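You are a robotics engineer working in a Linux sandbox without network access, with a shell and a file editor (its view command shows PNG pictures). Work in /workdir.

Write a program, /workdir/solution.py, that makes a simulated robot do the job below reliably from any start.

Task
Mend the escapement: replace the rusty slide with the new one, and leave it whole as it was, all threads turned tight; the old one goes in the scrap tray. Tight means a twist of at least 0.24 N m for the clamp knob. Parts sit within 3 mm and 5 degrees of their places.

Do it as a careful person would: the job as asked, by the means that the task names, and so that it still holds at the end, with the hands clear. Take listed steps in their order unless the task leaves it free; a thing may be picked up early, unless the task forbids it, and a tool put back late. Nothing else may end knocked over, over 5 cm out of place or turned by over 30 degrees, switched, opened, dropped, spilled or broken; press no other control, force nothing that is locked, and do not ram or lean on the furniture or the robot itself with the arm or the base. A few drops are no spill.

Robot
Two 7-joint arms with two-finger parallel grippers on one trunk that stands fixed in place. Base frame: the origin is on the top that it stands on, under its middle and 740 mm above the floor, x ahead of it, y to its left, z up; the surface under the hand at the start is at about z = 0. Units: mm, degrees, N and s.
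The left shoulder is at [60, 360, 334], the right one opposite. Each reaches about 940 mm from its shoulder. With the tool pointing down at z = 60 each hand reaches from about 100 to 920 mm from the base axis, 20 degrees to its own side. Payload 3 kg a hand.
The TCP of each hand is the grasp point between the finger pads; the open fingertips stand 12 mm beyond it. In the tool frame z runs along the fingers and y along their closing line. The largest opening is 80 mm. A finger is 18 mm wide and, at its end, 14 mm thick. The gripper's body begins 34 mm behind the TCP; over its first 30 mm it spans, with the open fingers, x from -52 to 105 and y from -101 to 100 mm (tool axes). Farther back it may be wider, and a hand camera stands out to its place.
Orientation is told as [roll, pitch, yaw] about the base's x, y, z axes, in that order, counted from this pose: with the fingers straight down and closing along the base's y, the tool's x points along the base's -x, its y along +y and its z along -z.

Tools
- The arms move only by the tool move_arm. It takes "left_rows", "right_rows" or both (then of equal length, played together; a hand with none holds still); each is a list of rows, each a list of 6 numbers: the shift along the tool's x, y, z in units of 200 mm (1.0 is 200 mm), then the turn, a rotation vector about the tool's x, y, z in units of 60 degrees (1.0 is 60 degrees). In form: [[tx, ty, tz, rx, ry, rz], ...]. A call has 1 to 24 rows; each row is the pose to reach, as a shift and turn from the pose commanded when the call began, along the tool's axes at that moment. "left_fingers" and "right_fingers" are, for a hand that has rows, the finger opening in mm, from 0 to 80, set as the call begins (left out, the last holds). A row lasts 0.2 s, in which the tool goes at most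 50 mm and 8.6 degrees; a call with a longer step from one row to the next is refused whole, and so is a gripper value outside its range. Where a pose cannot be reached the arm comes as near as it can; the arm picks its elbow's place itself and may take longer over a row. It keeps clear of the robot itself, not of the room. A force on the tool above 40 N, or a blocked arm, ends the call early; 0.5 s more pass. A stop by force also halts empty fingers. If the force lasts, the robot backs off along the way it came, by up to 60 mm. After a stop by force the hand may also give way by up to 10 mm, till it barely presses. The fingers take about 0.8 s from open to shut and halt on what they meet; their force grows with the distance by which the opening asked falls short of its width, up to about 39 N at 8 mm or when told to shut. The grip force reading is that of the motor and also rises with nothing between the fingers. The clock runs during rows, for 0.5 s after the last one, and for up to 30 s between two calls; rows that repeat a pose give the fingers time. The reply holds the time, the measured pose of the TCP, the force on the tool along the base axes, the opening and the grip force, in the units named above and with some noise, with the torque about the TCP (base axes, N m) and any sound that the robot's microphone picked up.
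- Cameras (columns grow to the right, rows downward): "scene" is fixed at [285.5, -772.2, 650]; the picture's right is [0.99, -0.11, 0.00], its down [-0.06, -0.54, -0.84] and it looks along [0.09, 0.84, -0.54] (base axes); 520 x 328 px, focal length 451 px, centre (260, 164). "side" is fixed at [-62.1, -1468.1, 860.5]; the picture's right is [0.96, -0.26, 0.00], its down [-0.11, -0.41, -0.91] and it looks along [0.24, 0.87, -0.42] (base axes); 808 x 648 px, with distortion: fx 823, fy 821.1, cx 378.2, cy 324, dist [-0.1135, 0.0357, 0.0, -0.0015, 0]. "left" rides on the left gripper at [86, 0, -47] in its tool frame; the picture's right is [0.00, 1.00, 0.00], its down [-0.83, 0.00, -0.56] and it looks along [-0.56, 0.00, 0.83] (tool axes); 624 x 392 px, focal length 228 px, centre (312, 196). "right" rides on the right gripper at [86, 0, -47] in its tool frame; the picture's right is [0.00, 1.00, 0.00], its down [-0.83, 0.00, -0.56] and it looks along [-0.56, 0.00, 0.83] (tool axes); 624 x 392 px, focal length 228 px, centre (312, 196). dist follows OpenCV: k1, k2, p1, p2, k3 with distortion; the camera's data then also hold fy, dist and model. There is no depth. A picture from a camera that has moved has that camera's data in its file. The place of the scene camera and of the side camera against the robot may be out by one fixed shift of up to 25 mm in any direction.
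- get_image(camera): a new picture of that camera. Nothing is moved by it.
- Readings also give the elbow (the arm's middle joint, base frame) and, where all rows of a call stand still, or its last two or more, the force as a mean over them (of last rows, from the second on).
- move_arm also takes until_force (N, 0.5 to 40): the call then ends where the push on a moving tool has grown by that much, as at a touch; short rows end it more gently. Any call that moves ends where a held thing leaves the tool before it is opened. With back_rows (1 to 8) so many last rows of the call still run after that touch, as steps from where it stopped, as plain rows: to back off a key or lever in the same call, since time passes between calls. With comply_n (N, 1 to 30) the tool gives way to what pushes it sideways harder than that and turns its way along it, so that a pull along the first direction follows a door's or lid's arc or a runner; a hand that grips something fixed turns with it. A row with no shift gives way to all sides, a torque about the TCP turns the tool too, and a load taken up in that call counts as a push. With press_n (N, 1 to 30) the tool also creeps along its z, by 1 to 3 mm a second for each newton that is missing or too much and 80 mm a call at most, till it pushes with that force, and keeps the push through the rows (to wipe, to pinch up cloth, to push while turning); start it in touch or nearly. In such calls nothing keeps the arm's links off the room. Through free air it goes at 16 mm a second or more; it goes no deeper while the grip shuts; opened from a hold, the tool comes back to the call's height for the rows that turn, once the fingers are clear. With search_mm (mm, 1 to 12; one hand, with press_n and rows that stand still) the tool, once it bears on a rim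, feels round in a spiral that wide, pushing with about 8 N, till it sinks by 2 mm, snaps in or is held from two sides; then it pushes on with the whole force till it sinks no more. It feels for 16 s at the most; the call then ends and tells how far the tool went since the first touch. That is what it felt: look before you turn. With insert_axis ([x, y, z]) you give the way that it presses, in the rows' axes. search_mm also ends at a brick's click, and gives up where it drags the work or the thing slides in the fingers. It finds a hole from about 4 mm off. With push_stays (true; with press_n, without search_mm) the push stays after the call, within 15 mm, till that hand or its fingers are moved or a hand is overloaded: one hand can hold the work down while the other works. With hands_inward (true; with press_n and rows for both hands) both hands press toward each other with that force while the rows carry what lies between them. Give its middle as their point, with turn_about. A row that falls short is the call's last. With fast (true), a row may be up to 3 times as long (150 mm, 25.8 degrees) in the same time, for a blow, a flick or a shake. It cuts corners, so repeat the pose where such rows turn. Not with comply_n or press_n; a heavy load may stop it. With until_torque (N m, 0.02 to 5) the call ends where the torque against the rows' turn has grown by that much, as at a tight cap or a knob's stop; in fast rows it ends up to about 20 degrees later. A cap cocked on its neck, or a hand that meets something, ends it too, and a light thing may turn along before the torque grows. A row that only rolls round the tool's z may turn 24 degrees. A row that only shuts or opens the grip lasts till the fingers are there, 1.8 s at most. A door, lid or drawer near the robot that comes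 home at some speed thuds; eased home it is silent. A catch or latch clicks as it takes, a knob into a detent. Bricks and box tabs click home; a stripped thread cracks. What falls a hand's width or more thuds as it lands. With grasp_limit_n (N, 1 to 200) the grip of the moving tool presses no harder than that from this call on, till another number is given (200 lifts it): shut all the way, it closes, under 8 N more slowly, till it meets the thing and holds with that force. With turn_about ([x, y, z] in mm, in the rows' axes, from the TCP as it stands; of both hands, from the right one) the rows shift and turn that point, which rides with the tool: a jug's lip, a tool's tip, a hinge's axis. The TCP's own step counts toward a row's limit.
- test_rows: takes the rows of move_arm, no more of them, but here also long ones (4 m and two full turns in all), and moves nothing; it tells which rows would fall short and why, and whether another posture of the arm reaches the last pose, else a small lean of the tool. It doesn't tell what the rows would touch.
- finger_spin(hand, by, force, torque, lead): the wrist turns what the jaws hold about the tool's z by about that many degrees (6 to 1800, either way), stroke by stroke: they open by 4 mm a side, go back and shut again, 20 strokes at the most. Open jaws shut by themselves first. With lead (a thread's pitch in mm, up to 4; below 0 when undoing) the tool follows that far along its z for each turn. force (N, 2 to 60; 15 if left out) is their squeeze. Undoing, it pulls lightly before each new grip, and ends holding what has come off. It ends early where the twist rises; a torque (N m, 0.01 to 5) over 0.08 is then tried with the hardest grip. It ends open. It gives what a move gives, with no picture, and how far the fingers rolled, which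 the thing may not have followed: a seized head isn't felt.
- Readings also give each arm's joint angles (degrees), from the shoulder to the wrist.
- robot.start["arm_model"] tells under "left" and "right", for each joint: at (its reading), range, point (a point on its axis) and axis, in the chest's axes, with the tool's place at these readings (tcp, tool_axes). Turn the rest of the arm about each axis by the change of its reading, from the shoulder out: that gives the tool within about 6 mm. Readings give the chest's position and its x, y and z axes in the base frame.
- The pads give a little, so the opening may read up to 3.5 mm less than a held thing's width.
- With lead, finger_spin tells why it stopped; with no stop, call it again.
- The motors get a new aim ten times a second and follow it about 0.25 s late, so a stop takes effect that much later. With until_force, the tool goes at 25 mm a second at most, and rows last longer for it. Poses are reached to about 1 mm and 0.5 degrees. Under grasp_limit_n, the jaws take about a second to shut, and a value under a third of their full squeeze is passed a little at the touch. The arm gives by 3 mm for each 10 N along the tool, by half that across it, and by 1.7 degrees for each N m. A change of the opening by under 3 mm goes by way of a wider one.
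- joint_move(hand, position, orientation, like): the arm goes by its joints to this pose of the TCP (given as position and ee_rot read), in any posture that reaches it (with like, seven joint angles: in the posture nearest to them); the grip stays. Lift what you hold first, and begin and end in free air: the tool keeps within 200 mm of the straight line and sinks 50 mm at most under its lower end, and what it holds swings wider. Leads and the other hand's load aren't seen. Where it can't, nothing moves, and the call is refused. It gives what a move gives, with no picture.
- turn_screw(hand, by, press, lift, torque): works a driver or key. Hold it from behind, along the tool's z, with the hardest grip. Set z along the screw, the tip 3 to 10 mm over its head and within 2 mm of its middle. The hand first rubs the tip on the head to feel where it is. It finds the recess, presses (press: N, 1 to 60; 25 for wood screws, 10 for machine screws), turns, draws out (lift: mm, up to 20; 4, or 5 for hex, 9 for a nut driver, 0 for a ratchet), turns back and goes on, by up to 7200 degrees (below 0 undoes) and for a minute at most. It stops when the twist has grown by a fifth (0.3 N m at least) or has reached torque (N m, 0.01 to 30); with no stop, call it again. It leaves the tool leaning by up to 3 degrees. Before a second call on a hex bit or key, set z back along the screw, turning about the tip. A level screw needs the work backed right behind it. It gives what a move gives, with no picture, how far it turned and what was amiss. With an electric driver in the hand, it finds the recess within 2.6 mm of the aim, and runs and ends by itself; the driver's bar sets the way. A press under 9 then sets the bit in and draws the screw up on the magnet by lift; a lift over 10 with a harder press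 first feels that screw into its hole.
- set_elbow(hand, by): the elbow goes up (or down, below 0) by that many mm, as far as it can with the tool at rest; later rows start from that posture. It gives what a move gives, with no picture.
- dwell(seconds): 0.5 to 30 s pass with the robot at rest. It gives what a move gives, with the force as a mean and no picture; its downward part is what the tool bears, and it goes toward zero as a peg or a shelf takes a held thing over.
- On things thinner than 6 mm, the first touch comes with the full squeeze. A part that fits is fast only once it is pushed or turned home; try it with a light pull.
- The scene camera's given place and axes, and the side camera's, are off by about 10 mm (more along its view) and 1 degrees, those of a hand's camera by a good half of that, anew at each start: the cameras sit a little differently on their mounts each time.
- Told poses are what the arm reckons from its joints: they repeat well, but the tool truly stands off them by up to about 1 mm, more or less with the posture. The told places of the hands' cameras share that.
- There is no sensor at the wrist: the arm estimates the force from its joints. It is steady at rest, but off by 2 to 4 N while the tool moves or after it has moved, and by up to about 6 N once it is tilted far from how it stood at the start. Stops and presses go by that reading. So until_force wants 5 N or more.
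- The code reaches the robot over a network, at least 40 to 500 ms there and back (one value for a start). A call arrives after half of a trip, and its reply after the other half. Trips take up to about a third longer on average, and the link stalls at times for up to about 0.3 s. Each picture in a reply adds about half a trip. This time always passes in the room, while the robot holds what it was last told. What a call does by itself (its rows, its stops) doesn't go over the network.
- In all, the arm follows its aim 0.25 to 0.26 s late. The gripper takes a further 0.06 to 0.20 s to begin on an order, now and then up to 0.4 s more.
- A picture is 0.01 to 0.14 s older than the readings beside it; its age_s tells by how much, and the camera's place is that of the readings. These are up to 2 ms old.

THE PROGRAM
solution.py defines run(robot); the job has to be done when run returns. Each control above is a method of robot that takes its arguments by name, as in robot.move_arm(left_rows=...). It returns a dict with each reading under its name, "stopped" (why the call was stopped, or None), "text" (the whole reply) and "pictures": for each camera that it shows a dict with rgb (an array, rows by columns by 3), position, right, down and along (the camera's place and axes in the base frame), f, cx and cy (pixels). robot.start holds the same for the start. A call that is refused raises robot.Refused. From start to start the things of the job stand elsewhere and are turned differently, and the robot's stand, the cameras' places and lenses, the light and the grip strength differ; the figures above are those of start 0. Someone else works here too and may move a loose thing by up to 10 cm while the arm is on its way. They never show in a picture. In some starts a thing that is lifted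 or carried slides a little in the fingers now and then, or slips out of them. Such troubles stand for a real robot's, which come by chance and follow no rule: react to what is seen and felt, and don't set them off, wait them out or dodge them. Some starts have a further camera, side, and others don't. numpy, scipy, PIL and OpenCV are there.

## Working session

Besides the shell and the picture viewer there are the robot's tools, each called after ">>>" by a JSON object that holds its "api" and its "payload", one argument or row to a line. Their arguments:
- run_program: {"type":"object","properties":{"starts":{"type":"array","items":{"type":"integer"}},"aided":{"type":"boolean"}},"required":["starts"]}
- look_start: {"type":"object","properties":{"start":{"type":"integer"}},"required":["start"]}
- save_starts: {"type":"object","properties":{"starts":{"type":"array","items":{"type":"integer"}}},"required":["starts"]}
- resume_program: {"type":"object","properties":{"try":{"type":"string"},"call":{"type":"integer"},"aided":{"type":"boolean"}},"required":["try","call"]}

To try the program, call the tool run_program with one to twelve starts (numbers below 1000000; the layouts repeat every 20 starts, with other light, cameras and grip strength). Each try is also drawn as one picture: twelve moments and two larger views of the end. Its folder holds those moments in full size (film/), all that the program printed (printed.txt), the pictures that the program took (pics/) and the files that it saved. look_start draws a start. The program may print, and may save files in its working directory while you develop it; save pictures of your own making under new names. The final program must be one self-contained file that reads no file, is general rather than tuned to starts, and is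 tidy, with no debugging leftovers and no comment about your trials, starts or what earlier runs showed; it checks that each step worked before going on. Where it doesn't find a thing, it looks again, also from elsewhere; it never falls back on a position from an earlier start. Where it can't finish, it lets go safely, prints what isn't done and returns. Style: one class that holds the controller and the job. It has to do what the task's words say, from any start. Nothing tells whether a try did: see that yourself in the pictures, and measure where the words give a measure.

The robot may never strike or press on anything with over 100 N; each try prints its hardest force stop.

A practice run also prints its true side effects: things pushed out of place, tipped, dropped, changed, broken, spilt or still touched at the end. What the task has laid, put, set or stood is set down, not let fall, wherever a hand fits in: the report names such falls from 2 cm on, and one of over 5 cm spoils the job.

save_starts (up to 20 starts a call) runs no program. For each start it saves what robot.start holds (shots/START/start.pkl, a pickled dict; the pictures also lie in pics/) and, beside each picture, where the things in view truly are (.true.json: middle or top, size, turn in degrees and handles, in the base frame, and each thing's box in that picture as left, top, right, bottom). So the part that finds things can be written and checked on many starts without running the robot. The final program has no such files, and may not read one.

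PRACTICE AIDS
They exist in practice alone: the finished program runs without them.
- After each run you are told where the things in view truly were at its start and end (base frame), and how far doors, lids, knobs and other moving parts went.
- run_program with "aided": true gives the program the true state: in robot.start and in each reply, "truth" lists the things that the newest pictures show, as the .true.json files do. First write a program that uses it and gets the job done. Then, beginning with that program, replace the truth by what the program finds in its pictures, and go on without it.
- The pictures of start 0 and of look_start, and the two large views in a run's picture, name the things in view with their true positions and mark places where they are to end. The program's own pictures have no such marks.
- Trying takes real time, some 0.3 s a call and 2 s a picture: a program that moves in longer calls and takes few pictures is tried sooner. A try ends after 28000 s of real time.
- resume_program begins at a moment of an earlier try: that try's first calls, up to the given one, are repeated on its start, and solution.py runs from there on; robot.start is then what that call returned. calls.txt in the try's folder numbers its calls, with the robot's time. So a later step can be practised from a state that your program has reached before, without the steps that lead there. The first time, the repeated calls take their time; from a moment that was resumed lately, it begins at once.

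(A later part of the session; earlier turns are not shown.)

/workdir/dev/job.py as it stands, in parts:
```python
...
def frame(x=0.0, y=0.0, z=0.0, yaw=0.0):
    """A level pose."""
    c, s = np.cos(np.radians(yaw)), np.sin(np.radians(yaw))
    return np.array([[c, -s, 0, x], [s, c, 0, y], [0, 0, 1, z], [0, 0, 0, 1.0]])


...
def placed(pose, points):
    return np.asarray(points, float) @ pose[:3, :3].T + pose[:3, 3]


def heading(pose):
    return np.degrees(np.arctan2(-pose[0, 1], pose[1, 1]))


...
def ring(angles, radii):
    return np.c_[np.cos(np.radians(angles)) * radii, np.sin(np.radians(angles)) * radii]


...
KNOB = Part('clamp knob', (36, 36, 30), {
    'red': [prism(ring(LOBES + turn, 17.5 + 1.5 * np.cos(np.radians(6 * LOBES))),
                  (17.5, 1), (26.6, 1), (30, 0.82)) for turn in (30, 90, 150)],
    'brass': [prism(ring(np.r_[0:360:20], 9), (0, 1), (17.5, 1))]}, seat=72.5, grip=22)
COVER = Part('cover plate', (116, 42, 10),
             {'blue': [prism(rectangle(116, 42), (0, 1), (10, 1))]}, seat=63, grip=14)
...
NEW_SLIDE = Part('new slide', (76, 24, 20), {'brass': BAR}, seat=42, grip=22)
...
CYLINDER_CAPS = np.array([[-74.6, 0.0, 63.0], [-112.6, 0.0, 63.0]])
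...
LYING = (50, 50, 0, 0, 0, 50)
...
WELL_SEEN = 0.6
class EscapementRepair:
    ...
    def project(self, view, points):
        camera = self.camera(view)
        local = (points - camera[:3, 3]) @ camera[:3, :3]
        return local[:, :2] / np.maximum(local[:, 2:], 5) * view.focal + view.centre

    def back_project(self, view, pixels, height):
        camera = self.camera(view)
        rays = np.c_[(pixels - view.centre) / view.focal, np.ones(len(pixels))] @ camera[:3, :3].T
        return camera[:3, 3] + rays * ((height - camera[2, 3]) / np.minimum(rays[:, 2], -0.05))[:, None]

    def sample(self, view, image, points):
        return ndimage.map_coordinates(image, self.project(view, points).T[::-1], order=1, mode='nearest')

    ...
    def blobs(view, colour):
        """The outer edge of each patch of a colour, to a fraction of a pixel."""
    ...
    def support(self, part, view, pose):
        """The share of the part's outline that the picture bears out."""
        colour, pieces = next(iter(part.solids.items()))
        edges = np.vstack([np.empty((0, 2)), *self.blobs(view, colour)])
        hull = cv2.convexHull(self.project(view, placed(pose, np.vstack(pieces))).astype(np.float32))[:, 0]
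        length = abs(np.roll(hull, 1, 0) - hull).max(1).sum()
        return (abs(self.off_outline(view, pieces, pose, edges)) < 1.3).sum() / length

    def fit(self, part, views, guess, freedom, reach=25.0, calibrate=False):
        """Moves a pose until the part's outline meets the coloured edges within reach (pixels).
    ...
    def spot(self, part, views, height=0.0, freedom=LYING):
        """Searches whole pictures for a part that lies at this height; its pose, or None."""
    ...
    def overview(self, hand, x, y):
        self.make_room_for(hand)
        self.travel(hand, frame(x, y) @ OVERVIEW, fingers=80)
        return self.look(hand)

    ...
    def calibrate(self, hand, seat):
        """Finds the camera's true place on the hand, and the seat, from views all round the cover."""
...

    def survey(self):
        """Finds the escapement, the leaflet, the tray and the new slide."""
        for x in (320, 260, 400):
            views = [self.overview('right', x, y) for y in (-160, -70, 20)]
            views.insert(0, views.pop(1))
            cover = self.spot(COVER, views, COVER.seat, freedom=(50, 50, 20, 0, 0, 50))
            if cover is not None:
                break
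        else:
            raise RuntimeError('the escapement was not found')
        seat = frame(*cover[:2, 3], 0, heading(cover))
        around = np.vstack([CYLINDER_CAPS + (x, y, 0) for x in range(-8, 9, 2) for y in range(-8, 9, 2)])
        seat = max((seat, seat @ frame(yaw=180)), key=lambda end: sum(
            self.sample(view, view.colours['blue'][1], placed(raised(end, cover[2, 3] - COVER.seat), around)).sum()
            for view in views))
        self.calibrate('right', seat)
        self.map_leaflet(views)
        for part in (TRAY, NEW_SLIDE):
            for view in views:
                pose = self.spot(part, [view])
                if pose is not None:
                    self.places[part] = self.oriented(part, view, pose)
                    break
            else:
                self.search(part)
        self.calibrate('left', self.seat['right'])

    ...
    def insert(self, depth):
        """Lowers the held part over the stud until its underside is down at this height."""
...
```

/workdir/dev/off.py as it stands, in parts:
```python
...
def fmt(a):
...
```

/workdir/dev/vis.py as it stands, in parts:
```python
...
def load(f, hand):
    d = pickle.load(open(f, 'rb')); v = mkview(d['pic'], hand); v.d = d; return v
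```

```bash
            self.see_hold()
            hold = self.held.pose
            if part is KNOB:
                hold = hold @ frame(yaw=-heading(DOWN @ hold))
            goal = self.seat[hand] @ frame(dx, dy) @ inv(hold)
            for gap in (9, 6, 3):
                self.go(hand, raised(goal, STUD_TOP + gap))
            self.feel(hand, raised(goal, depth - 6))
            self.feel_hold()
            if (self.tcp(hand) @ hold)[2, 3] < depth + 2.5:
                return
            self.go(hand, raised(goal, STUD_TOP + 14), stride=8.0)
        raise RuntimeError(f'the {part.name} does not go in')

    def check_seated(self, hand, part):
        view, seat = self.look(hand), raised(self.seat[hand], part.seat)
        pose, support = self.fit(part, [view], seat, (5, 5, 5, 2, 2, 20))
        error = step_between(seat, self.oriented(part, view, pose) if part is NEW_SLIDE else pose)
        if support < 0.4 or norm(error[:3]) > 2.8 or norm(error[3:5 if part is KNOB else 6]) > 4:
            raise RuntimeError(f'the {part.name} is not seen in its place')

    # ---------------------------------------------------------------- the knob

    def roll(self, angle, lead=0.0, swing=23.0, **options):
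        """Turns the left hand clockwise, going down by the lead for each full turn."""
        start, count = self.aim['left'], int(abs(angle) / swing) + 1
        shares = np.linspace(0, angle, count + 1)[1:]
        stopped = self.play('left', [start @ frame(z=lead * turn / 360, yaw=turn) for turn in shares], **options)
        return stopped

    def over_stud(self, height, turn):
        return self.seat['left'] @ frame(z=height) @ self.grip(KNOB, turn)

    def knob_is_free(self):
        """Tries the held knob with a light pull, and leaves it lifted if it comes."""
        start = self.aim['left']
        if not self.feel('left', raised(start, 14), force=8):
            return True
        self.feel_hold()
        self.move('left', start)
        return False

    def see_knob(self):
        """The pose of the knob on the stud."""
        view = self.look('left')
        fits = [self.fit(KNOB, [view], self.seat['left'] @ frame(z=KNOB.seat + 3, yaw=yaw), (2, 2, 10, 0, 0, 30))
                for yaw in (-20, 0, 20)]
        pose, support = max(fits, key=lambda fit: fit[1])
        if support < WELL_SEEN:
            raise RuntimeError('the clamp knob is not seen on the stud')
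        return pose

    def take_off_knob(self):
        self.make_room_for('left')
        self.travel('left', self.over_stud(103, 0), fingers=self.opening(KNOB))
        knob = self.see_knob()
        height, lobes = knob[2, 3], wrapped(heading(knob) - heading(self.seat['left']))
        first = lobes - 60 * round((lobes + STROKE / 2 + 20) / 60)
        self.go('left', self.over_stud(103, first), swing=23.0)
        if self.feel('left', self.over_stud(height, first), force=10):
            raise RuntimeError('the fingers were stopped on their way to the clamp knob')
        for _ in range(24):
            self.close_on('left', KNOB)
            self.roll(-STROKE, THREAD_PITCH)
            height += THREAD_PITCH * STROKE / 360
            if self.knob_is_free():
                self.feel_hold()
                self.set_aside()
                return
            self.let_go()
            self.roll(STROKE)
            self.go('left', self.over_stud(height, first))
        raise RuntimeError('the clamp knob does not come off')

    def screw_on_knob(self):
        self.fetch(KNOB, ['left'])
        self.insert(THREAD_START)
        height, first = THREAD_START, STROKE / 2 - 20
        self.move('left', raised(self.aim['left'], -1))
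        stopped = self.roll(STROKE / 2, THREAD_PITCH)
        for _ in range(24):
            self.let_go()
            self.roll(-wrapped(first - heading(inv(self.seat['left']) @ self.aim['left']) - 120) - 120)
            height = self.see_knob()[2, 3]
            self.go('left', self.over_stud(height, first))
            if stopped:
                self.close_on('left', KNOB)
                stopped = self.roll(70, THREAD_PITCH, swing=3.0, until_torque=TIGHT)
                if stopped:
                    self.let_go()
                    self.rise('left', 130)
                    return
            else:
                self.close_on('left', KNOB, force=20)
                stopped = self.roll(STROKE, THREAD_PITCH, until_torque=0.2)
        raise RuntimeError('the clamp knob does not come tight')

    # ---------------------------------------------------------------- the job

    def take_off_cover(self):
        self.lift_off('left', COVER)
        self.set_aside()

    def tray_places(self):
        """Places for the held slide inside the tray, the easiest first."""
        hand, obstacles = self.held.hand, self.obstacles(TRAY, robot=True)
        outline = [(x, y, 0) for x, y in rectangle(76, 24) + rectangle(20, self.held.opening + 30)]
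        options = []
        for x in range(-30, 31, 15):
            for y in (-8, 0, 8):
                for yaw in range(0, 360, 30):
                    inside = frame(x, y, TRAY_FLOOR, yaw)
                    room = (np.array(TRAY.size[:2]) / 2 - 6 - abs(placed(inside, outline)[:, :2])).min()
                    place = self.places[TRAY] @ inside
                    goal = place @ inv(self.held.pose)
                    ease = self.comfort(hand, goal, obstacles, self.held.opening)
                    if room > 3:
                        options.append((ease + room - abs(self.wrist_turn(hand, goal)[0]) / 20, place))
        options.sort(key=lambda option: -option[0])
        return [place for _, place in options]

    def scrap_old_slide(self):
        self.lift_off('right', OLD_SLIDE)
        place = self.carry_over(self.tray_places())
        self.put_down(place)

    def fit_new_slide(self):
        self.fetch(NEW_SLIDE, ['right', 'left'])
        self.fit_in()

    def fit_cover(self):
        self.fetch(COVER, ['left'])
        self.fit_in()

    def fit_in(self):
        hand, part = self.held.hand, self.held.part
        self.insert(part.seat)
        self.let_go()
        del self.places[part]
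        self.rise(hand, 130)
        self.check_seated(hand, part)

    def run(self):
        steps = [self.survey, self.take_off_knob, self.take_off_cover, self.scrap_old_slide,
                 self.fit_new_slide, self.fit_cover, self.screw_on_knob]
        for step in steps:
            step()
        self.go('left', self.over_stud(110, 0), swing=23.0)
        for part in (COVER, KNOB):
            self.check_seated('left', part)
        self.rise('left', 300)
        print('The escapement is mended.')


def run(robot):
    EscapementRepair(robot).run()
E
cat > dev/wrap.py <<'E'


# ======== dev wrapper (not part of the final program)
import pickle as _pk, time as _tm, traceback as _tb
_LOG = open('log.txt', 'w')
def _fmt(a):
    if isinstance(a, Part): return a.name
    if isinstance(a, np.ndarray) and a.shape == (4, 4):
        R = a[:3, :3] if a[2, 2] > 0 else a[:3, :3] @ DOWN[:3, :3]
        return '<%.1f %.1f %.1f|%.1f %.1f %.1f%s>' % (*a[:3, 3], *Rotation.from_matrix(R).as_euler('xyz', degrees=True), '' if a[2, 2] > 0 else ' v')
    if isinstance(a, SimpleNamespace): return 'view%s' % getattr(a, 'n', '')
    if isinstance(a, (list, tuple)): return '[' + ','.join(_fmt(x) for x in a[:5]) + (']' if len(a) <= 5 else '..]')
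    if isinstance(a, (float, np.floating)): return '%.2f' % a
    if isinstance(a, np.ndarray): return str(np.round(a, 1).tolist()) if a.size < 8 else 'arr%s' % (a.shape,)
    return str(a)[:70]
class _Proxy:
    def __init__(s, r): s._r = r; s.start = r.start; s.Refused = r.Refused; s.n = 0; s.t = 0; s.depth = 0; s.truth = None; s.npic = 0
    def log(s, *a): print('%5.0f' % s.t, ' ' * s.depth + ' '.join(str(x) for x in a), file=_LOG, flush=True)
    def __getattr__(s, name):
        def f(**kw):
            rep = getattr(s._r, name)(**kw); s.n += 1
            s.t = rep.get('t', s.t)
            h = kw.get('hand') or ('left' if 'left_rows' in kw else 'right')
            if name == 'get_image':
                s.npic += 1
                s.last_pic = rep['pictures'][kw['camera']]
                if rep.get('truth'): s.truth = {t['name']: t for t in rep['truth'] if 'centre' in t}; s.log('   truth', [(k[:5], t['centre'], t['yaw'], t['tilt']) for k, t in s.truth.items() if k != 'leaflet'])
            elif name == 'test_rows':
                s.log('#%d test' % s.n, h, rep['text'][:260].replace('\n', ' '))
            else:
                extra = [l for l in rep['text'].split('\n') if not l.startswith(('left', 'right', 'chest', 't:', 'stop', 'head', 'truth'))]
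                s.log('#%d' % s.n, h[0].upper(), len(kw.get(h + '_rows', [])), {k: v for k, v in kw.items() if not k.endswith('rows')} or '', rep[h + '_position'], rep[h + '_ee_rot'], 'F', rep[h + '_force'], 'Tz', rep[h + '_ft_torque'][2], 'op', rep[h + '_opening'], rep[h + '_gripper_force'], 'j', [round(j) for j in rep[h + '_joint angles']], ('STOP ' + rep['stopped'][:110]) if rep.get('stopped') else '', extra or '')
            return rep
        return f
_QUIET = {'tcp', 'rows', 'play', 'move', 'polar', 'wrist_turn', 'obstacles', 'clearance', 'route', 'reaches', 'comfort', 'told_pose', 'camera', 'project', 'back_project', 'sample', 'blobs', 'off_outline', 'support', 'grip', 'opening', 'over_stud', 'feel_hold', 'set_fingers', 'make_room_for', 'look', 'rise', 'roll', 'oriented', 'go', 'darkness', 'resting', 'hidden'}
def _wrap(name, fn):
    def g(self, *a, **k):
        px = self.robot
        if name == 'fit':
            t = _tm.process_time(); r = fn(self, *a, **k); px.log('fit', _fmt(a[0]), _fmt(a[1]), _fmt(a[2]), '->', _fmt(r), '%.1fs' % (_tm.process_time() - t)); return r
        px.log('>', name, *[_fmt(x) for x in a], k or ''); px.depth += 1
        try: r = fn(self, *a, **k)
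        except Exception as e:
            px.depth -= 1
            if not getattr(e, '_seen', 0): px.log('!! raised in', name, repr(e)); e._seen = 1
            raise
        px.depth -= 1
        if name == 'see_hold': px.log('< hold', _fmt(DOWN @ self.held.pose))
        elif name == 'calibrate': px.log('< calib', np.round(step_between(np.eye(4), self.camera_error[a[0]]), 2), _fmt(self.seat[a[0]]))
        elif name == 'map_leaflet': px.log('< leaflet', np.round(self.leaflet[[0, -1]]).tolist() if len(self.leaflet) else None)
        elif r is not None: px.log('<', name, _fmt(r))
        return r
    return g
for _n, _f in list(vars(EscapementRepair).items()):
    if callable(_f) and not isinstance(_f, staticmethod) and not _n.startswith('_') and _n not in _QUIET:
        setattr(EscapementRepair, _n, _wrap(_n, _f))
_look = EscapementRepair.look
def _look2(self, hand):
    v = _look(self, hand); px = self.robot; v.n = px.n
    _pk.dump({'pic': {k: x for k, x in px.last_pic.items() if k != 'rgb'}, 'hand': hand, 'err': self.camera_error[hand], 'mount': self.mount[hand], 'seat': self.seat, 'places': {p.name: x for p, x in self.places.items()}, 'truth': px.truth, 'held': self.held and (self.held.part.name, self.held.pose), 'png': cv2.imencode('.png', np.ascontiguousarray(px.last_pic['rgb'][:, :, ::-1]))[1]}, open('v%03d.pkl' % v.n, 'wb'))
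    return v
EscapementRepair.look = _look2
def run(robot):
    px = _Proxy(robot)
    try: EscapementRepair(px).run()
    except Exception:
        px.log(_tb.format_exc()); print(_tb.format_exc()[-300:])
    print('t', px.t, 'calls', px.n)
E
cat > dev/off.py <<'E'
"""offline helpers: import job with a fake robot"""
import sys, pickle, numpy as np, cv2
sys.path.insert(0, '/workdir/dev')
from job import *
np.set_printoptions(precision=2, suppress=True, linewidth=200)
class Fake:
    def __init__(s, start): s.start = start; s.pic = None
    def get_image(s, camera): return {'pictures': {camera: s.pic}}
def mk(startpkl='/workdir/shots/0/start.pkl'):
    return EscapementRepair(Fake(pickle.load(open(startpkl, 'rb'))))
def old(J, f, hand):
    d = pickle.load(open(f, 'rb')); J.robot.pic = d['pic']; v = J.look(hand); v.rgb = d['pic']['rgb']; v.d = d; return v
def new(J, f):
    d = pickle.load(open(f, 'rb')); d['pic']['rgb'] = cv2.imdecode(d['png'], 1)[:, :, ::-1]
    J.robot.pic = d['pic']; h = d['hand']; J.camera_error[h] = d['err']; J.mount[h] = d['mount']; J.seat = d['seat']
    v = J.look(h); v.rgb = d['pic']['rgb']; v.d = d; return v
def fmt(a):
    if a is None: return 'None'
    R = a[:3, :3] if a[2, 2] > 0 else a[:3, :3] @ DOWN[:3, :3]
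    return '<%.1f %.1f %.1f|%.1f %.1f %.1f>' % (*a[:3, 3], *Rotation.from_matrix(R).as_euler('xyz', degrees=True))
def draw(J, v, part, pose, sc=2):
    im = cv2.resize(np.ascontiguousarray(v.rgb[:, :, ::-1]), None, fx=sc, fy=sc, interpolation=cv2.INTER_CUBIC)
    for colour, pieces in part.solids.items():
        for e in J.blobs(v, colour):
            for p in e: cv2.circle(im, tuple(int(t) for t in (p + .5) * sc), 0, (255, 0, 255), -1)
        if pose is not None:
            for q in pieces: cv2.polylines(im, [cv2.convexHull(((J.project(v, placed(pose, q)) + .5) * sc).astype(np.int32))], True, (0, 255, 0), 1)
    return im
E
cat > dev/t5.py <<'E'
from off import *
import time
rng=np.random.default_rng(1)
for n in (14,21,22,29,32,36,38,39):
    D=f'/workdir/runs/012_start{n}/'; J=mk(D+'start.pkl'); T=pickle.load(open(D+'truth.pkl','rb')); K=frame(*T['cover plate']['centre'][:2],0,-90)
    t=time.time()
    views=[old(J,D+f'sv{i}.pkl','right') for i in (1,0,2)]
    cover=J.spot(COVER,views,COVER.seat,freedom=(50,50,20,0,0,50))
    seat = frame(*cover[:2, 3], 0, heading(cover))
    around = np.vstack([CYLINDER_CAPS + (x, y, 0) for x in range(-8, 9, 2) for y in range(-8, 9, 2)])
    sc=[sum(J.sample(view, view.colours['blue'][1], placed(raised(end, cover[2, 3] - COVER.seat), around)).sum() for view in views) for end in (seat,seat@frame(yaw=180))]
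    print(n,fmt(inv(K)@cover),np.round(sc))
    for h in ('left','right'):
        V=[old(J,D+f'{h}{i}.pkl',h) for i in (0,1,3,2)]
        g=K@frame(*rng.uniform(-15,15,2),63,rng.uniform(-2,2))
        c,s=J.fit(COVER,V,g,LYING,reach=50,calibrate=True); J.seat[h]=raised(c,-63)
        print('  ',h,fmt(inv(K)@c),round(s,2),step_between(np.eye(4),J.camera_error[h]))
    J.map_leaflet(views); L=T['leaflet']; F=frame(*L['centre'][:2],0,L['yaw']+90)
    q=placed(inv(F),J.leaflet); print('   leaflet',q[0],q[-1],'ridge at',q[q[:,2]>269,0].min().round(), 'stud gap', (placed(inv(F),K[None,:3,3])[0]).round())
    for part in (TRAY,NEW_SLIDE):
        S=T[part.name]; F=frame(*S['centre'][:2],0,S['yaw']); o=[]
        for v in views:
            p=J.spot(part,[v]); o.append(None if p is None else fmt(inv(F)@J.oriented(part,v,p)).replace(' 0.0|0.0 0.0','').replace(' 0.0|0.0 -0.0','')+'%.2f'%J.support(part,v,p))
        print('  ',part.name,o)
    print('   others',[[fmt(J.spot(p,[v])) for v in views] for p in (OLD_SLIDE,KNOB,COVER)],round(time.time()-t,1))
E
cd dev && time python3 t5.py
```

```text
Traceback (most recent call last):
  File "/workdir/dev/t5.py", line 9, in <module>
    seat = frame(*cover[:2, 3], 0, heading(cover))
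                  ~~~~~^^^^^^^
TypeError: 'NoneType' object is not subscriptable

real	0m1.724s
user	0m0.819s
sys	0m0.150s
```

```bash
cd /workdir/dev && cat > t6.py <<'E'
from off import *
ims=[]
for n in (14,21,29,39):
    D=f'/workdir/runs/012_start{n}/'; J=mk(D+'start.pkl'); T=pickle.load(open(D+'truth.pkl','rb')); K=frame(*T['cover plate']['centre'][:2],63,-90)
    views=[old(J,D+f'sv{i}.pkl','right') for i in (1,0,2)]
    p,s=J.fit(COVER,views,K,(50,50,20,0,0,50),reach=15); print(n,fmt(p),s,[J.support(COVER,v,p) for v in views])
    for e in J.blobs(views[0],'blue'):
        print('   ',len(e),cv2.minAreaRect(J.back_project(views[0],e,69)[:,:2].astype(np.float32)))
    row=[]
    for v in views:
        c=(J.project(v,p[None,:3,3])[0]*5).astype(int); row.append(draw(J,v,COVER,p,5)[c[1]-130:c[1]+130,c[0]-300:c[0]+300])
    ims.append(np.hstack(row))
cv2.imwrite('/workdir/v/m.png',np.vstack(ims))
E
python3 t6.py
```

```text
14 <239.5 -120.8 63.9|0.0 0.0 -89.7> 0.757874390679036 [np.float64(0.8119677853929907), np.float64(0.8668209774485814), np.float64(0.5948344091955359)]
    42 ((690.9811401367188, 561.6477661132812), (87.73441314697266, 22.1117000579834), 41.763267517089844)
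    244 ((680.9916381835938, -605.3382568359375), (118.01953887939453, 289.1432800292969), 0.6501954793930054)
    350 ((678.5436401367188, -221.49078369140625), (119.0159912109375, 351.6748352050781), 0.3099655210971832)
    72 ((594.8457641601562, 50.331687927246094), (85.18362426757812, 19.64006996154785), 56.3253173828125)
    25 ((504.19952392578125, -663.6939697265625), (18.911672592163086, 35.6036376953125), 27.79520606994629)
    24 ((411.3576354980469, 37.8712158203125), (20.688232421875, 16.468852996826172), 77.8150405883789)
    22 ((401.9000549316406, 1.6605806350708008), (17.791540145874023, 17.167959213256836), 80.45063018798828)
    104 ((239.555419921875, -156.66470336914062), (43.37446594238281, 48.99314498901367), 1.1506315469741821)
    113 ((239.36151123046875, -89.00761413574219), (43.18345260620117, 53.98054885864258), 0.807070791721344)
21 <292.3 -120.0 53.3|0.0 0.0 -91.0> 0.717811162581365 [np.float64(0.7960846991030459), np.float64(0.7851511925395565), np.float64(0.5721975961014926)]
    19 ((763.2703247070312, 562.990478515625), (53.69643020629883, 12.863752365112305), 40.56501770019531)
    331 ((714.3334350585938, -241.9396209716797), (332.3810729980469, 123.4267349243164), 89.34400939941406)
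    212 ((708.0525512695312, -630.13916015625), (240.607666015625, 123.15523529052734), 89.24031829833984)
    59 ((650.7142333984375, 19.472036361694336), (73.14163208007812, 18.666521072387695), 55.18341064453125)
    102 ((291.8687744140625, -87.90467071533203), (52.52626037597656, 42.27439880371094), 89.20533752441406)
    96 ((290.8318786621094, -153.01788330078125), (49.73738098144531, 41.78506088256836), 88.91368103027344)
29 <303.9 28.1 66.0|0.0 0.0 -89.9> 0.8492784243682697 [np.float64(0.8563026618616398), np.float64(0.8553992676924308), np.float64(0.8361333435507381)]
    17 ((685.5577392578125, -720.4278564453125), (13.378931999206543, 30.81873893737793), 71.13333892822266)
    341 ((734.7725219726562, -99.26052856445312), (611.10107421875, 122.09529876708984), 89.73860931396484)
    147 ((731.1091918945312, -540.7249755859375), (64.814697265625, 241.3475799560547), 40.748741149902344)
    29 ((543.5711669921875, 136.34228515625), (28.169008255004883, 19.072969436645508), 27.611709594726562)
    29 ((533.702392578125, 172.50180053710938), (28.96541404724121, 18.68303680419922), 35.04556655883789)
    33 ((423.80889892578125, -617.7725830078125), (13.124244689941406, 33.06587219238281), 0.3823026418685913)
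    45 ((453.7652282714844, -647.2310791015625), (17.4415283203125, 78.8630142211914), 87.49763488769531)
    224 ((303.44647216796875, 29.178831100463867), (46.679527282714844, 120.41460418701172), 0.1359717696905136)
39 <298.0 -25.1 68.6|0.0 0.0 -89.9> 0.82250057582316 [np.float64(0.8427761423500562), np.float64(0.7936818484406204), np.float64(0.8310437366788035)]
    29 ((781.900390625, 408.1304016113281), (45.036380767822266, 13.939047813415527), 70.61829376220703)
    160 ((736.5517578125, -579.6224975585938), (90.81849670410156, 277.3898010253906), 40.15956115722656)
    84 ((700.6672973632812, 303.01080322265625), (119.54066467285156, 33.592838287353516), 48.74466323852539)
    387 ((730.2634887695312, -95.69805908203125), (125.52283477783203, 634.9182739257812), 0.09722092002630234)
    90 ((675.3665771484375, 399.0406188964844), (104.64440155029297, 23.0357666015625), 70.52587127685547)
    12 ((573.7824096679688, -672.968505859375), (14.114072799682617, 35.791099548339844), 70.9781723022461)
    29 ((552.5464477539062, -632.9303588867188), (17.748573303222656, 50.49979019165039), 36.985225677490234)
    25 ((459.2978515625, 207.5182342529297), (25.45096778869629, 17.087955474853516), 32.063560485839844)
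    29 ((457.893310546875, 245.53123474121094), (28.470382690429688, 17.402938842773438), 38.01387405395508)
    102 ((298.16473388671875, 11.183099746704102), (45.41954040527344, 51.50056457519531), 3.033991813659668)
    117 ((298.2681579589844, -53.84563064575195), (59.58673858642578, 45.40678024291992), 88.59254455566406)
```

View /workdir/v/m.png

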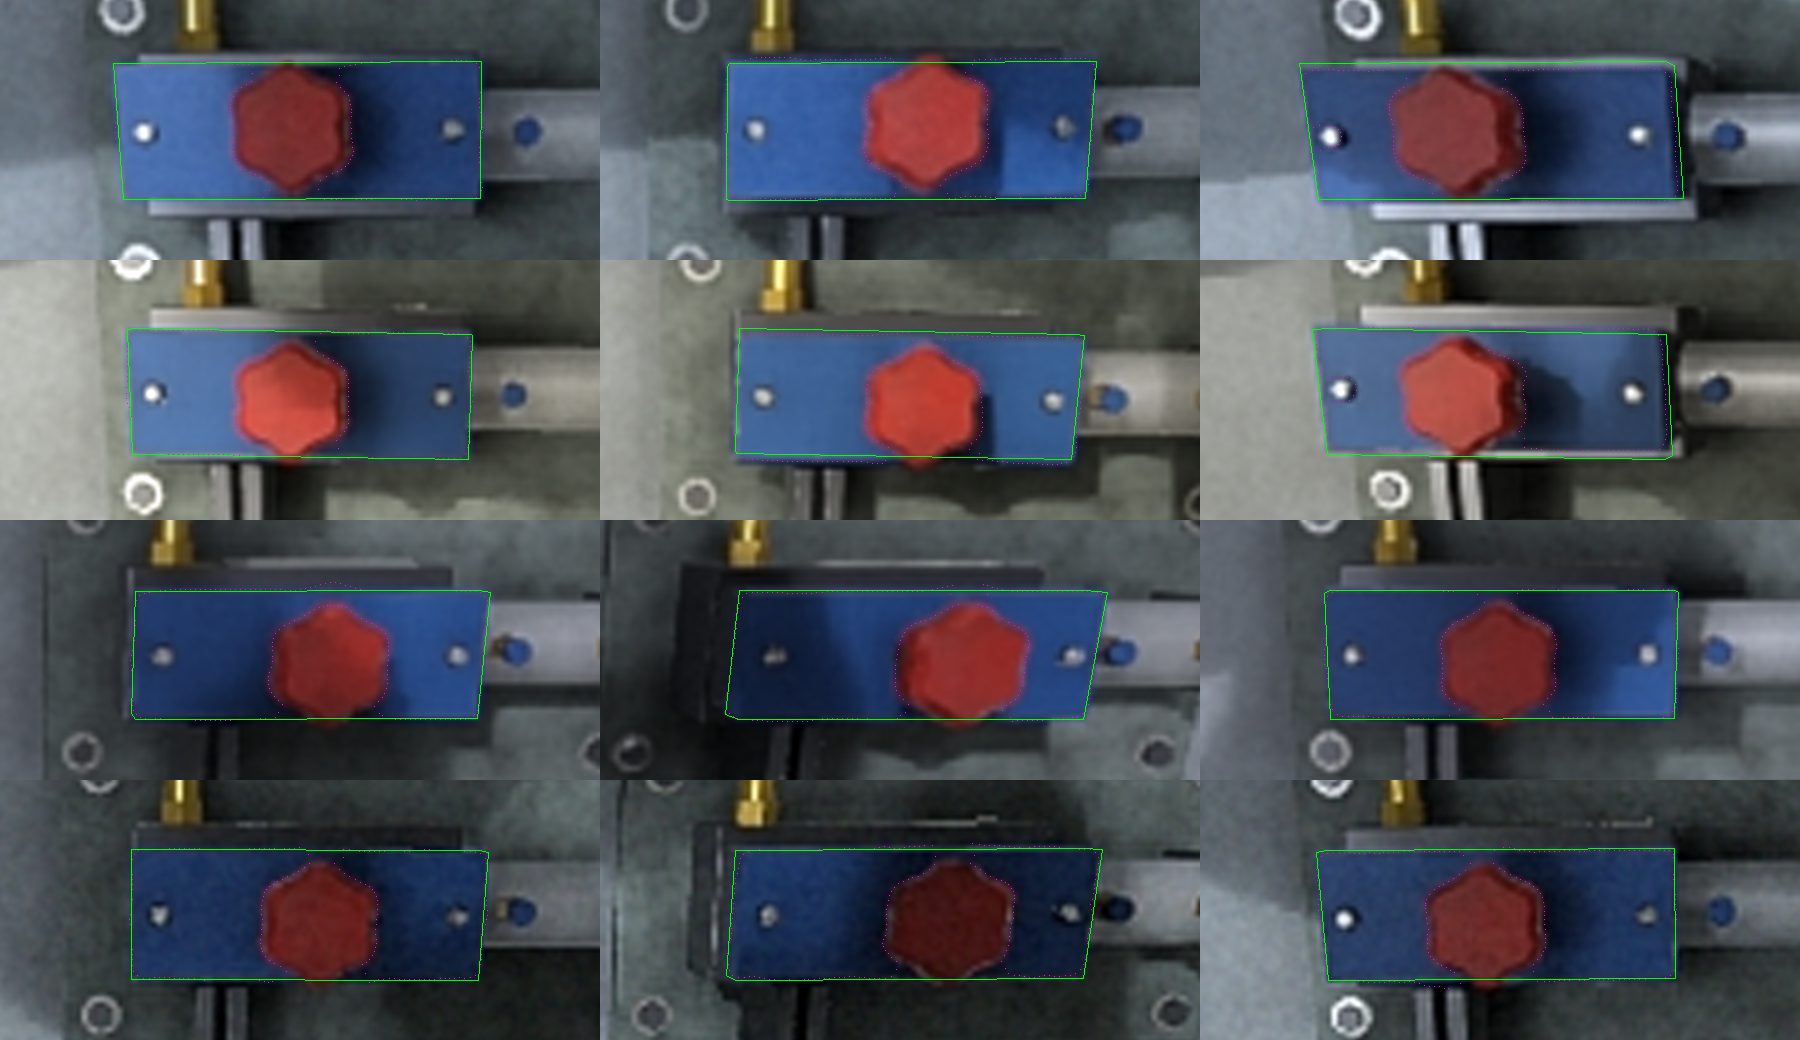

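```bash
cd /workdir/dev && python3 - <<'E'
s=open('job.py').read()
a=s.index("    def survey(self):"); b=s.index("        self.calibrate('right', seat)")
s=s[:a]+'''    def find_seat(self, views):
        """The seat frame, roughly: from the knob, the cover under it and the caps on the cylinder."""
        freedom = (50, 50, 20, 0, 0, 50)
        knob = self.spot(KNOB, views, KNOB.seat, freedom)
        if knob is None:
            return None
        guess = frame(*knob[:2, 3], knob[2, 3] - KNOB.seat + COVER.seat)
        cover, support = max((self.fit(COVER, views, guess @ frame(yaw=yaw), freedom, reach=15)
                              for yaw in range(0, 180, 30)), key=lambda fit: fit[1])
        if support < WELL_SEEN:
            return None
        caps = np.vstack([CYLINDER_CAPS + (x, y, -COVER.seat) for x, y in ring(np.r_[0:360:60], 2)])
        cover = max((cover, cover @ frame(yaw=180)), key=lambda end: sum(
            self.sample(view, view.colours['blue'][1], placed(end, caps)).sum() for view in views))
        return frame(*cover[:2, 3], 0, heading(cover))

    def survey(self):
        """Finds the escapement, the leaflet, the tray and the new slide."""
        for x in (320, 260, 400):
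            views = [self.overview('right', x, y) for y in (-160, -70, 20)]
            views.insert(0, views.pop(1))
            seat = self.find_seat(views)
            if seat is not None:
                break
        else:
            raise RuntimeError('the escapement was not found')
'''+s[b:]
open('job.py','w').write(s)
s=open('t5.py').read()
a=s.index("    cover=J.spot"); b=s.index("    for h in")
s=s[:a]+"    seat=J.find_seat(views); print(n,fmt(inv(K)@seat))\n"+s[b:]
open('t5.py','w').write(s)
E
time python3 t5.py
```

```text
14 <0.8 -0.5 0.0|0.0 0.0 0.2>
   left <0.0 -0.0 63.0|0.0 0.0 0.1> 0.81 [ 6.93 -3.43  1.47 -0.12  0.2   0.03]
   right <-0.7 -0.2 63.0|0.0 0.0 0.4> 0.82 [ 1.3   1.92  1.43  0.18 -0.11  0.14]
   leaflet [-104.51 -217.81    6.94] [ 94.4  224.52 270.  ] ridge at 47.0 stud gap [-195. -329.    0.]
   scrap tray ['<0.1 -1.2 -179.6>0.97', '<0.9 -1.9 -179.6>0.81', '<0.2 -0.1 -179.9>0.77']
   new slide ['<-1.5 0.8 -0.4>0.78', '<-0.4 2.6 4.8>0.67', '<-1.8 1.7 1.6>0.84']
   others [['None', 'None', 'None'], ['None', 'None', 'None'], ['None', 'None', 'None']] 4.8
21 <-0.0 2.3 0.0|0.0 0.0 -1.0>
   left <0.1 0.6 63.0|0.0 0.0 -0.0> 0.8 [-3.14 -6.14 -2.25 -0.66  0.07  0.04]
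   right <0.1 0.2 63.0|0.0 0.0 -0.5> 0.81 [ 1.57  1.1  -9.7   0.11 -0.2  -0.19]
   leaflet [-104.23 -224.9     6.8 ] [107.64 211.36 270.  ] ridge at 53.0 stud gap [-203. -299.    0.]
   scrap tray ['<0.5 2.6 179.7>0.95', '<0.7 4.2 179.0>0.68', '<-0.2 1.6 179.3>0.75']
   new slide ['<1.6 1.3 -0.3>0.88', '<0.5 0.3 -0.1>0.73', '<1.8 2.0 1.2>0.81']
   others [['None', 'None', 'None'], ['None', 'None', 'None'], ['None', 'None', 'None']] 4.1
22 <-4.5 -1.3 0.0|0.0 0.0 0.2>
   left <0.4 -0.0 63.0|0.0 0.0 -0.1> 0.78 [ 0.03 -2.87  8.91 -0.21  0.43  0.39]
   right <-0.1 0.6 63.0|0.0 0.0 -0.1> 0.83 [-1.73  3.   -7.54 -0.34 -0.36 -0.18]
   leaflet [-103.44 -210.42    6.72] [ 99.76 229.95 270.  ] ridge at 53.0 stud gap [-188. -319.    0.]
   scrap tray ['<0.8 1.6 180.0>0.86', '<1.0 2.3 179.7>0.72', '<1.0 1.4 -179.9>0.93']
   new slide [None, '<4.6 -3.2 176.7>0.71', '<0.2 -4.8 -5.4>0.71']
   others [['None', 'None', 'None'], ['None', 'None', 'None'], ['None', 'None', 'None']] 5.4
29 <1.9 13.9 0.0|0.0 0.0 0.0>
   left <0.2 0.5 63.0|0.0 0.0 -0.2> 0.8 [-0.31  8.56 -0.95  0.22 -0.21 -0.04]
   right <0.3 0.5 63.0|0.0 0.0 -0.4> 0.8 [  3.63 -13.1   -1.09  -0.11  -0.28   0.24]
   leaflet [-105.   -214.35    6.79] [104.72 222.95 270.  ] ridge at 52.0 stud gap [-330. -204.    0.]
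   scrap tray ['<0.2 3.8 180.0>0.75', '<-3.6 4.5 179.6>0.69', '<-0.3 3.3 179.4>0.82']
   new slide ['<2.2 -6.8 173.3>0.63', '<3.4 -6.3 -4.6>0.63', '<537.2 -186.4 -0.2>0.85']
   others [['None', 'None', 'None'], ['None', 'None', 'None'], ['None', 'None', 'None']] 3.2
32 <2.4 5.8 0.0|0.0 0.0 0.1>
   left <0.2 -0.0 63.0|0.0 0.0 -0.1> 0.82 [-2.35 -5.22 -3.43 -0.22  0.18 -0.32]
   right <0.2 0.5 63.0|0.0 0.0 0.1> 0.81 [ 0.71 -4.06 -7.24 -0.12  0.23  0.15]
   leaflet [-103.56 -223.79    6.75] [ 97.42 217.6  270.  ] ridge at 50.0 stud gap [-281. -221.    0.]Traceback (most recent call last):
  File "/workdir/dev/t5.py", line 17, in <module>
    S=T[part.name]; F=frame(*S['centre'][:2],0,S['yaw']); o=[]
      ~^^^^^^^^^^^
KeyError: 'scrap tray'

real	0m20.552s
user	0m20.321s
sys	0m1.680s
```

```bash
cd /workdir/dev && cat > t6.py <<'E'
from off import *
ims=[]
for n in (14,22,29,36,38,39):
    D=f'/workdir/runs/012_start{n}/'; J=mk(D+'start.pkl'); T=pickle.load(open(D+'truth.pkl','rb')); K=frame(*T['cover plate']['centre'][:2],63,-90)
    V=[old(J,D+f'right{i}.pkl','right') for i in (0,1,3,2)]; J.fit(COVER,V,K,LYING,reach=50,calibrate=True)
    views=[old(J,D+f'sv{i}.pkl','right') for i in (1,0,2)]
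    S=T['new slide']; F=frame(*S['centre'][:2],0,S['yaw'])
    row=[]
    for v in views:
        p,s=J.fit(NEW_SLIDE,[v],F,LYING,reach=15); print(n,fmt(inv(F)@p),round(s,2))
        c=(J.project(v,p[None,:3,3])[0]*5).astype(int); im=draw(J,v,NEW_SLIDE,F,5)[c[1]-150:c[1]+150,c[0]-150:c[0]+150]
        m=cv2.resize(np.clip(v.colours['brass'][1]*2,0,255).astype(np.uint8),None,fx=5,fy=5,interpolation=0)[c[1]-150:c[1]+150,c[0]-150:c[0]+150]
        row+= [im,cv2.cvtColor(m,cv2.COLOR_GRAY2BGR)]
    ims.append(np.hstack(row))
cv2.imwrite('/workdir/v/m.png',np.vstack(ims))
E
python3 t6.py
```

```text
14 <-1.5 0.8 0.0|0.0 0.0 -0.4> 0.78
14 <-0.4 2.6 0.0|0.0 0.0 4.8> 0.67
14 <-1.8 1.7 0.0|0.0 0.0 1.6> 0.84
22 <3.4 -5.3 0.0|0.0 0.0 -6.3> 0.55
22 <4.6 -3.2 0.0|0.0 0.0 -3.3> 0.71
22 <0.2 -4.7 0.0|0.0 0.0 -5.4> 0.71
29 <2.2 -6.8 0.0|0.0 0.0 -6.7> 0.63
29 <3.4 -6.3 0.0|0.0 0.0 -4.6> 0.63
29 <-1.4 -5.2 0.0|0.0 0.0 -7.1> 0.65
36 <2.0 2.6 0.0|0.0 0.0 4.0> 0.75
36 <0.2 4.0 0.0|0.0 0.0 0.2> 0.71
36 <6.3 2.4 0.0|0.0 0.0 2.5> 0.79
38 <-0.2 5.1 0.0|0.0 0.0 0.1> 0.55
38 <-3.4 3.8 0.0|0.0 0.0 -7.8> 0.6
38 <1.1 3.4 0.0|0.0 0.0 6.4> 0.67
39 <1.3 1.0 0.0|0.0 0.0 -0.8> 0.83
39 <2.1 1.5 0.0|0.0 0.0 -5.1> 0.62
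39 <-5.0 -0.8 0.0|0.0 0.0 2.5> 0.69
```

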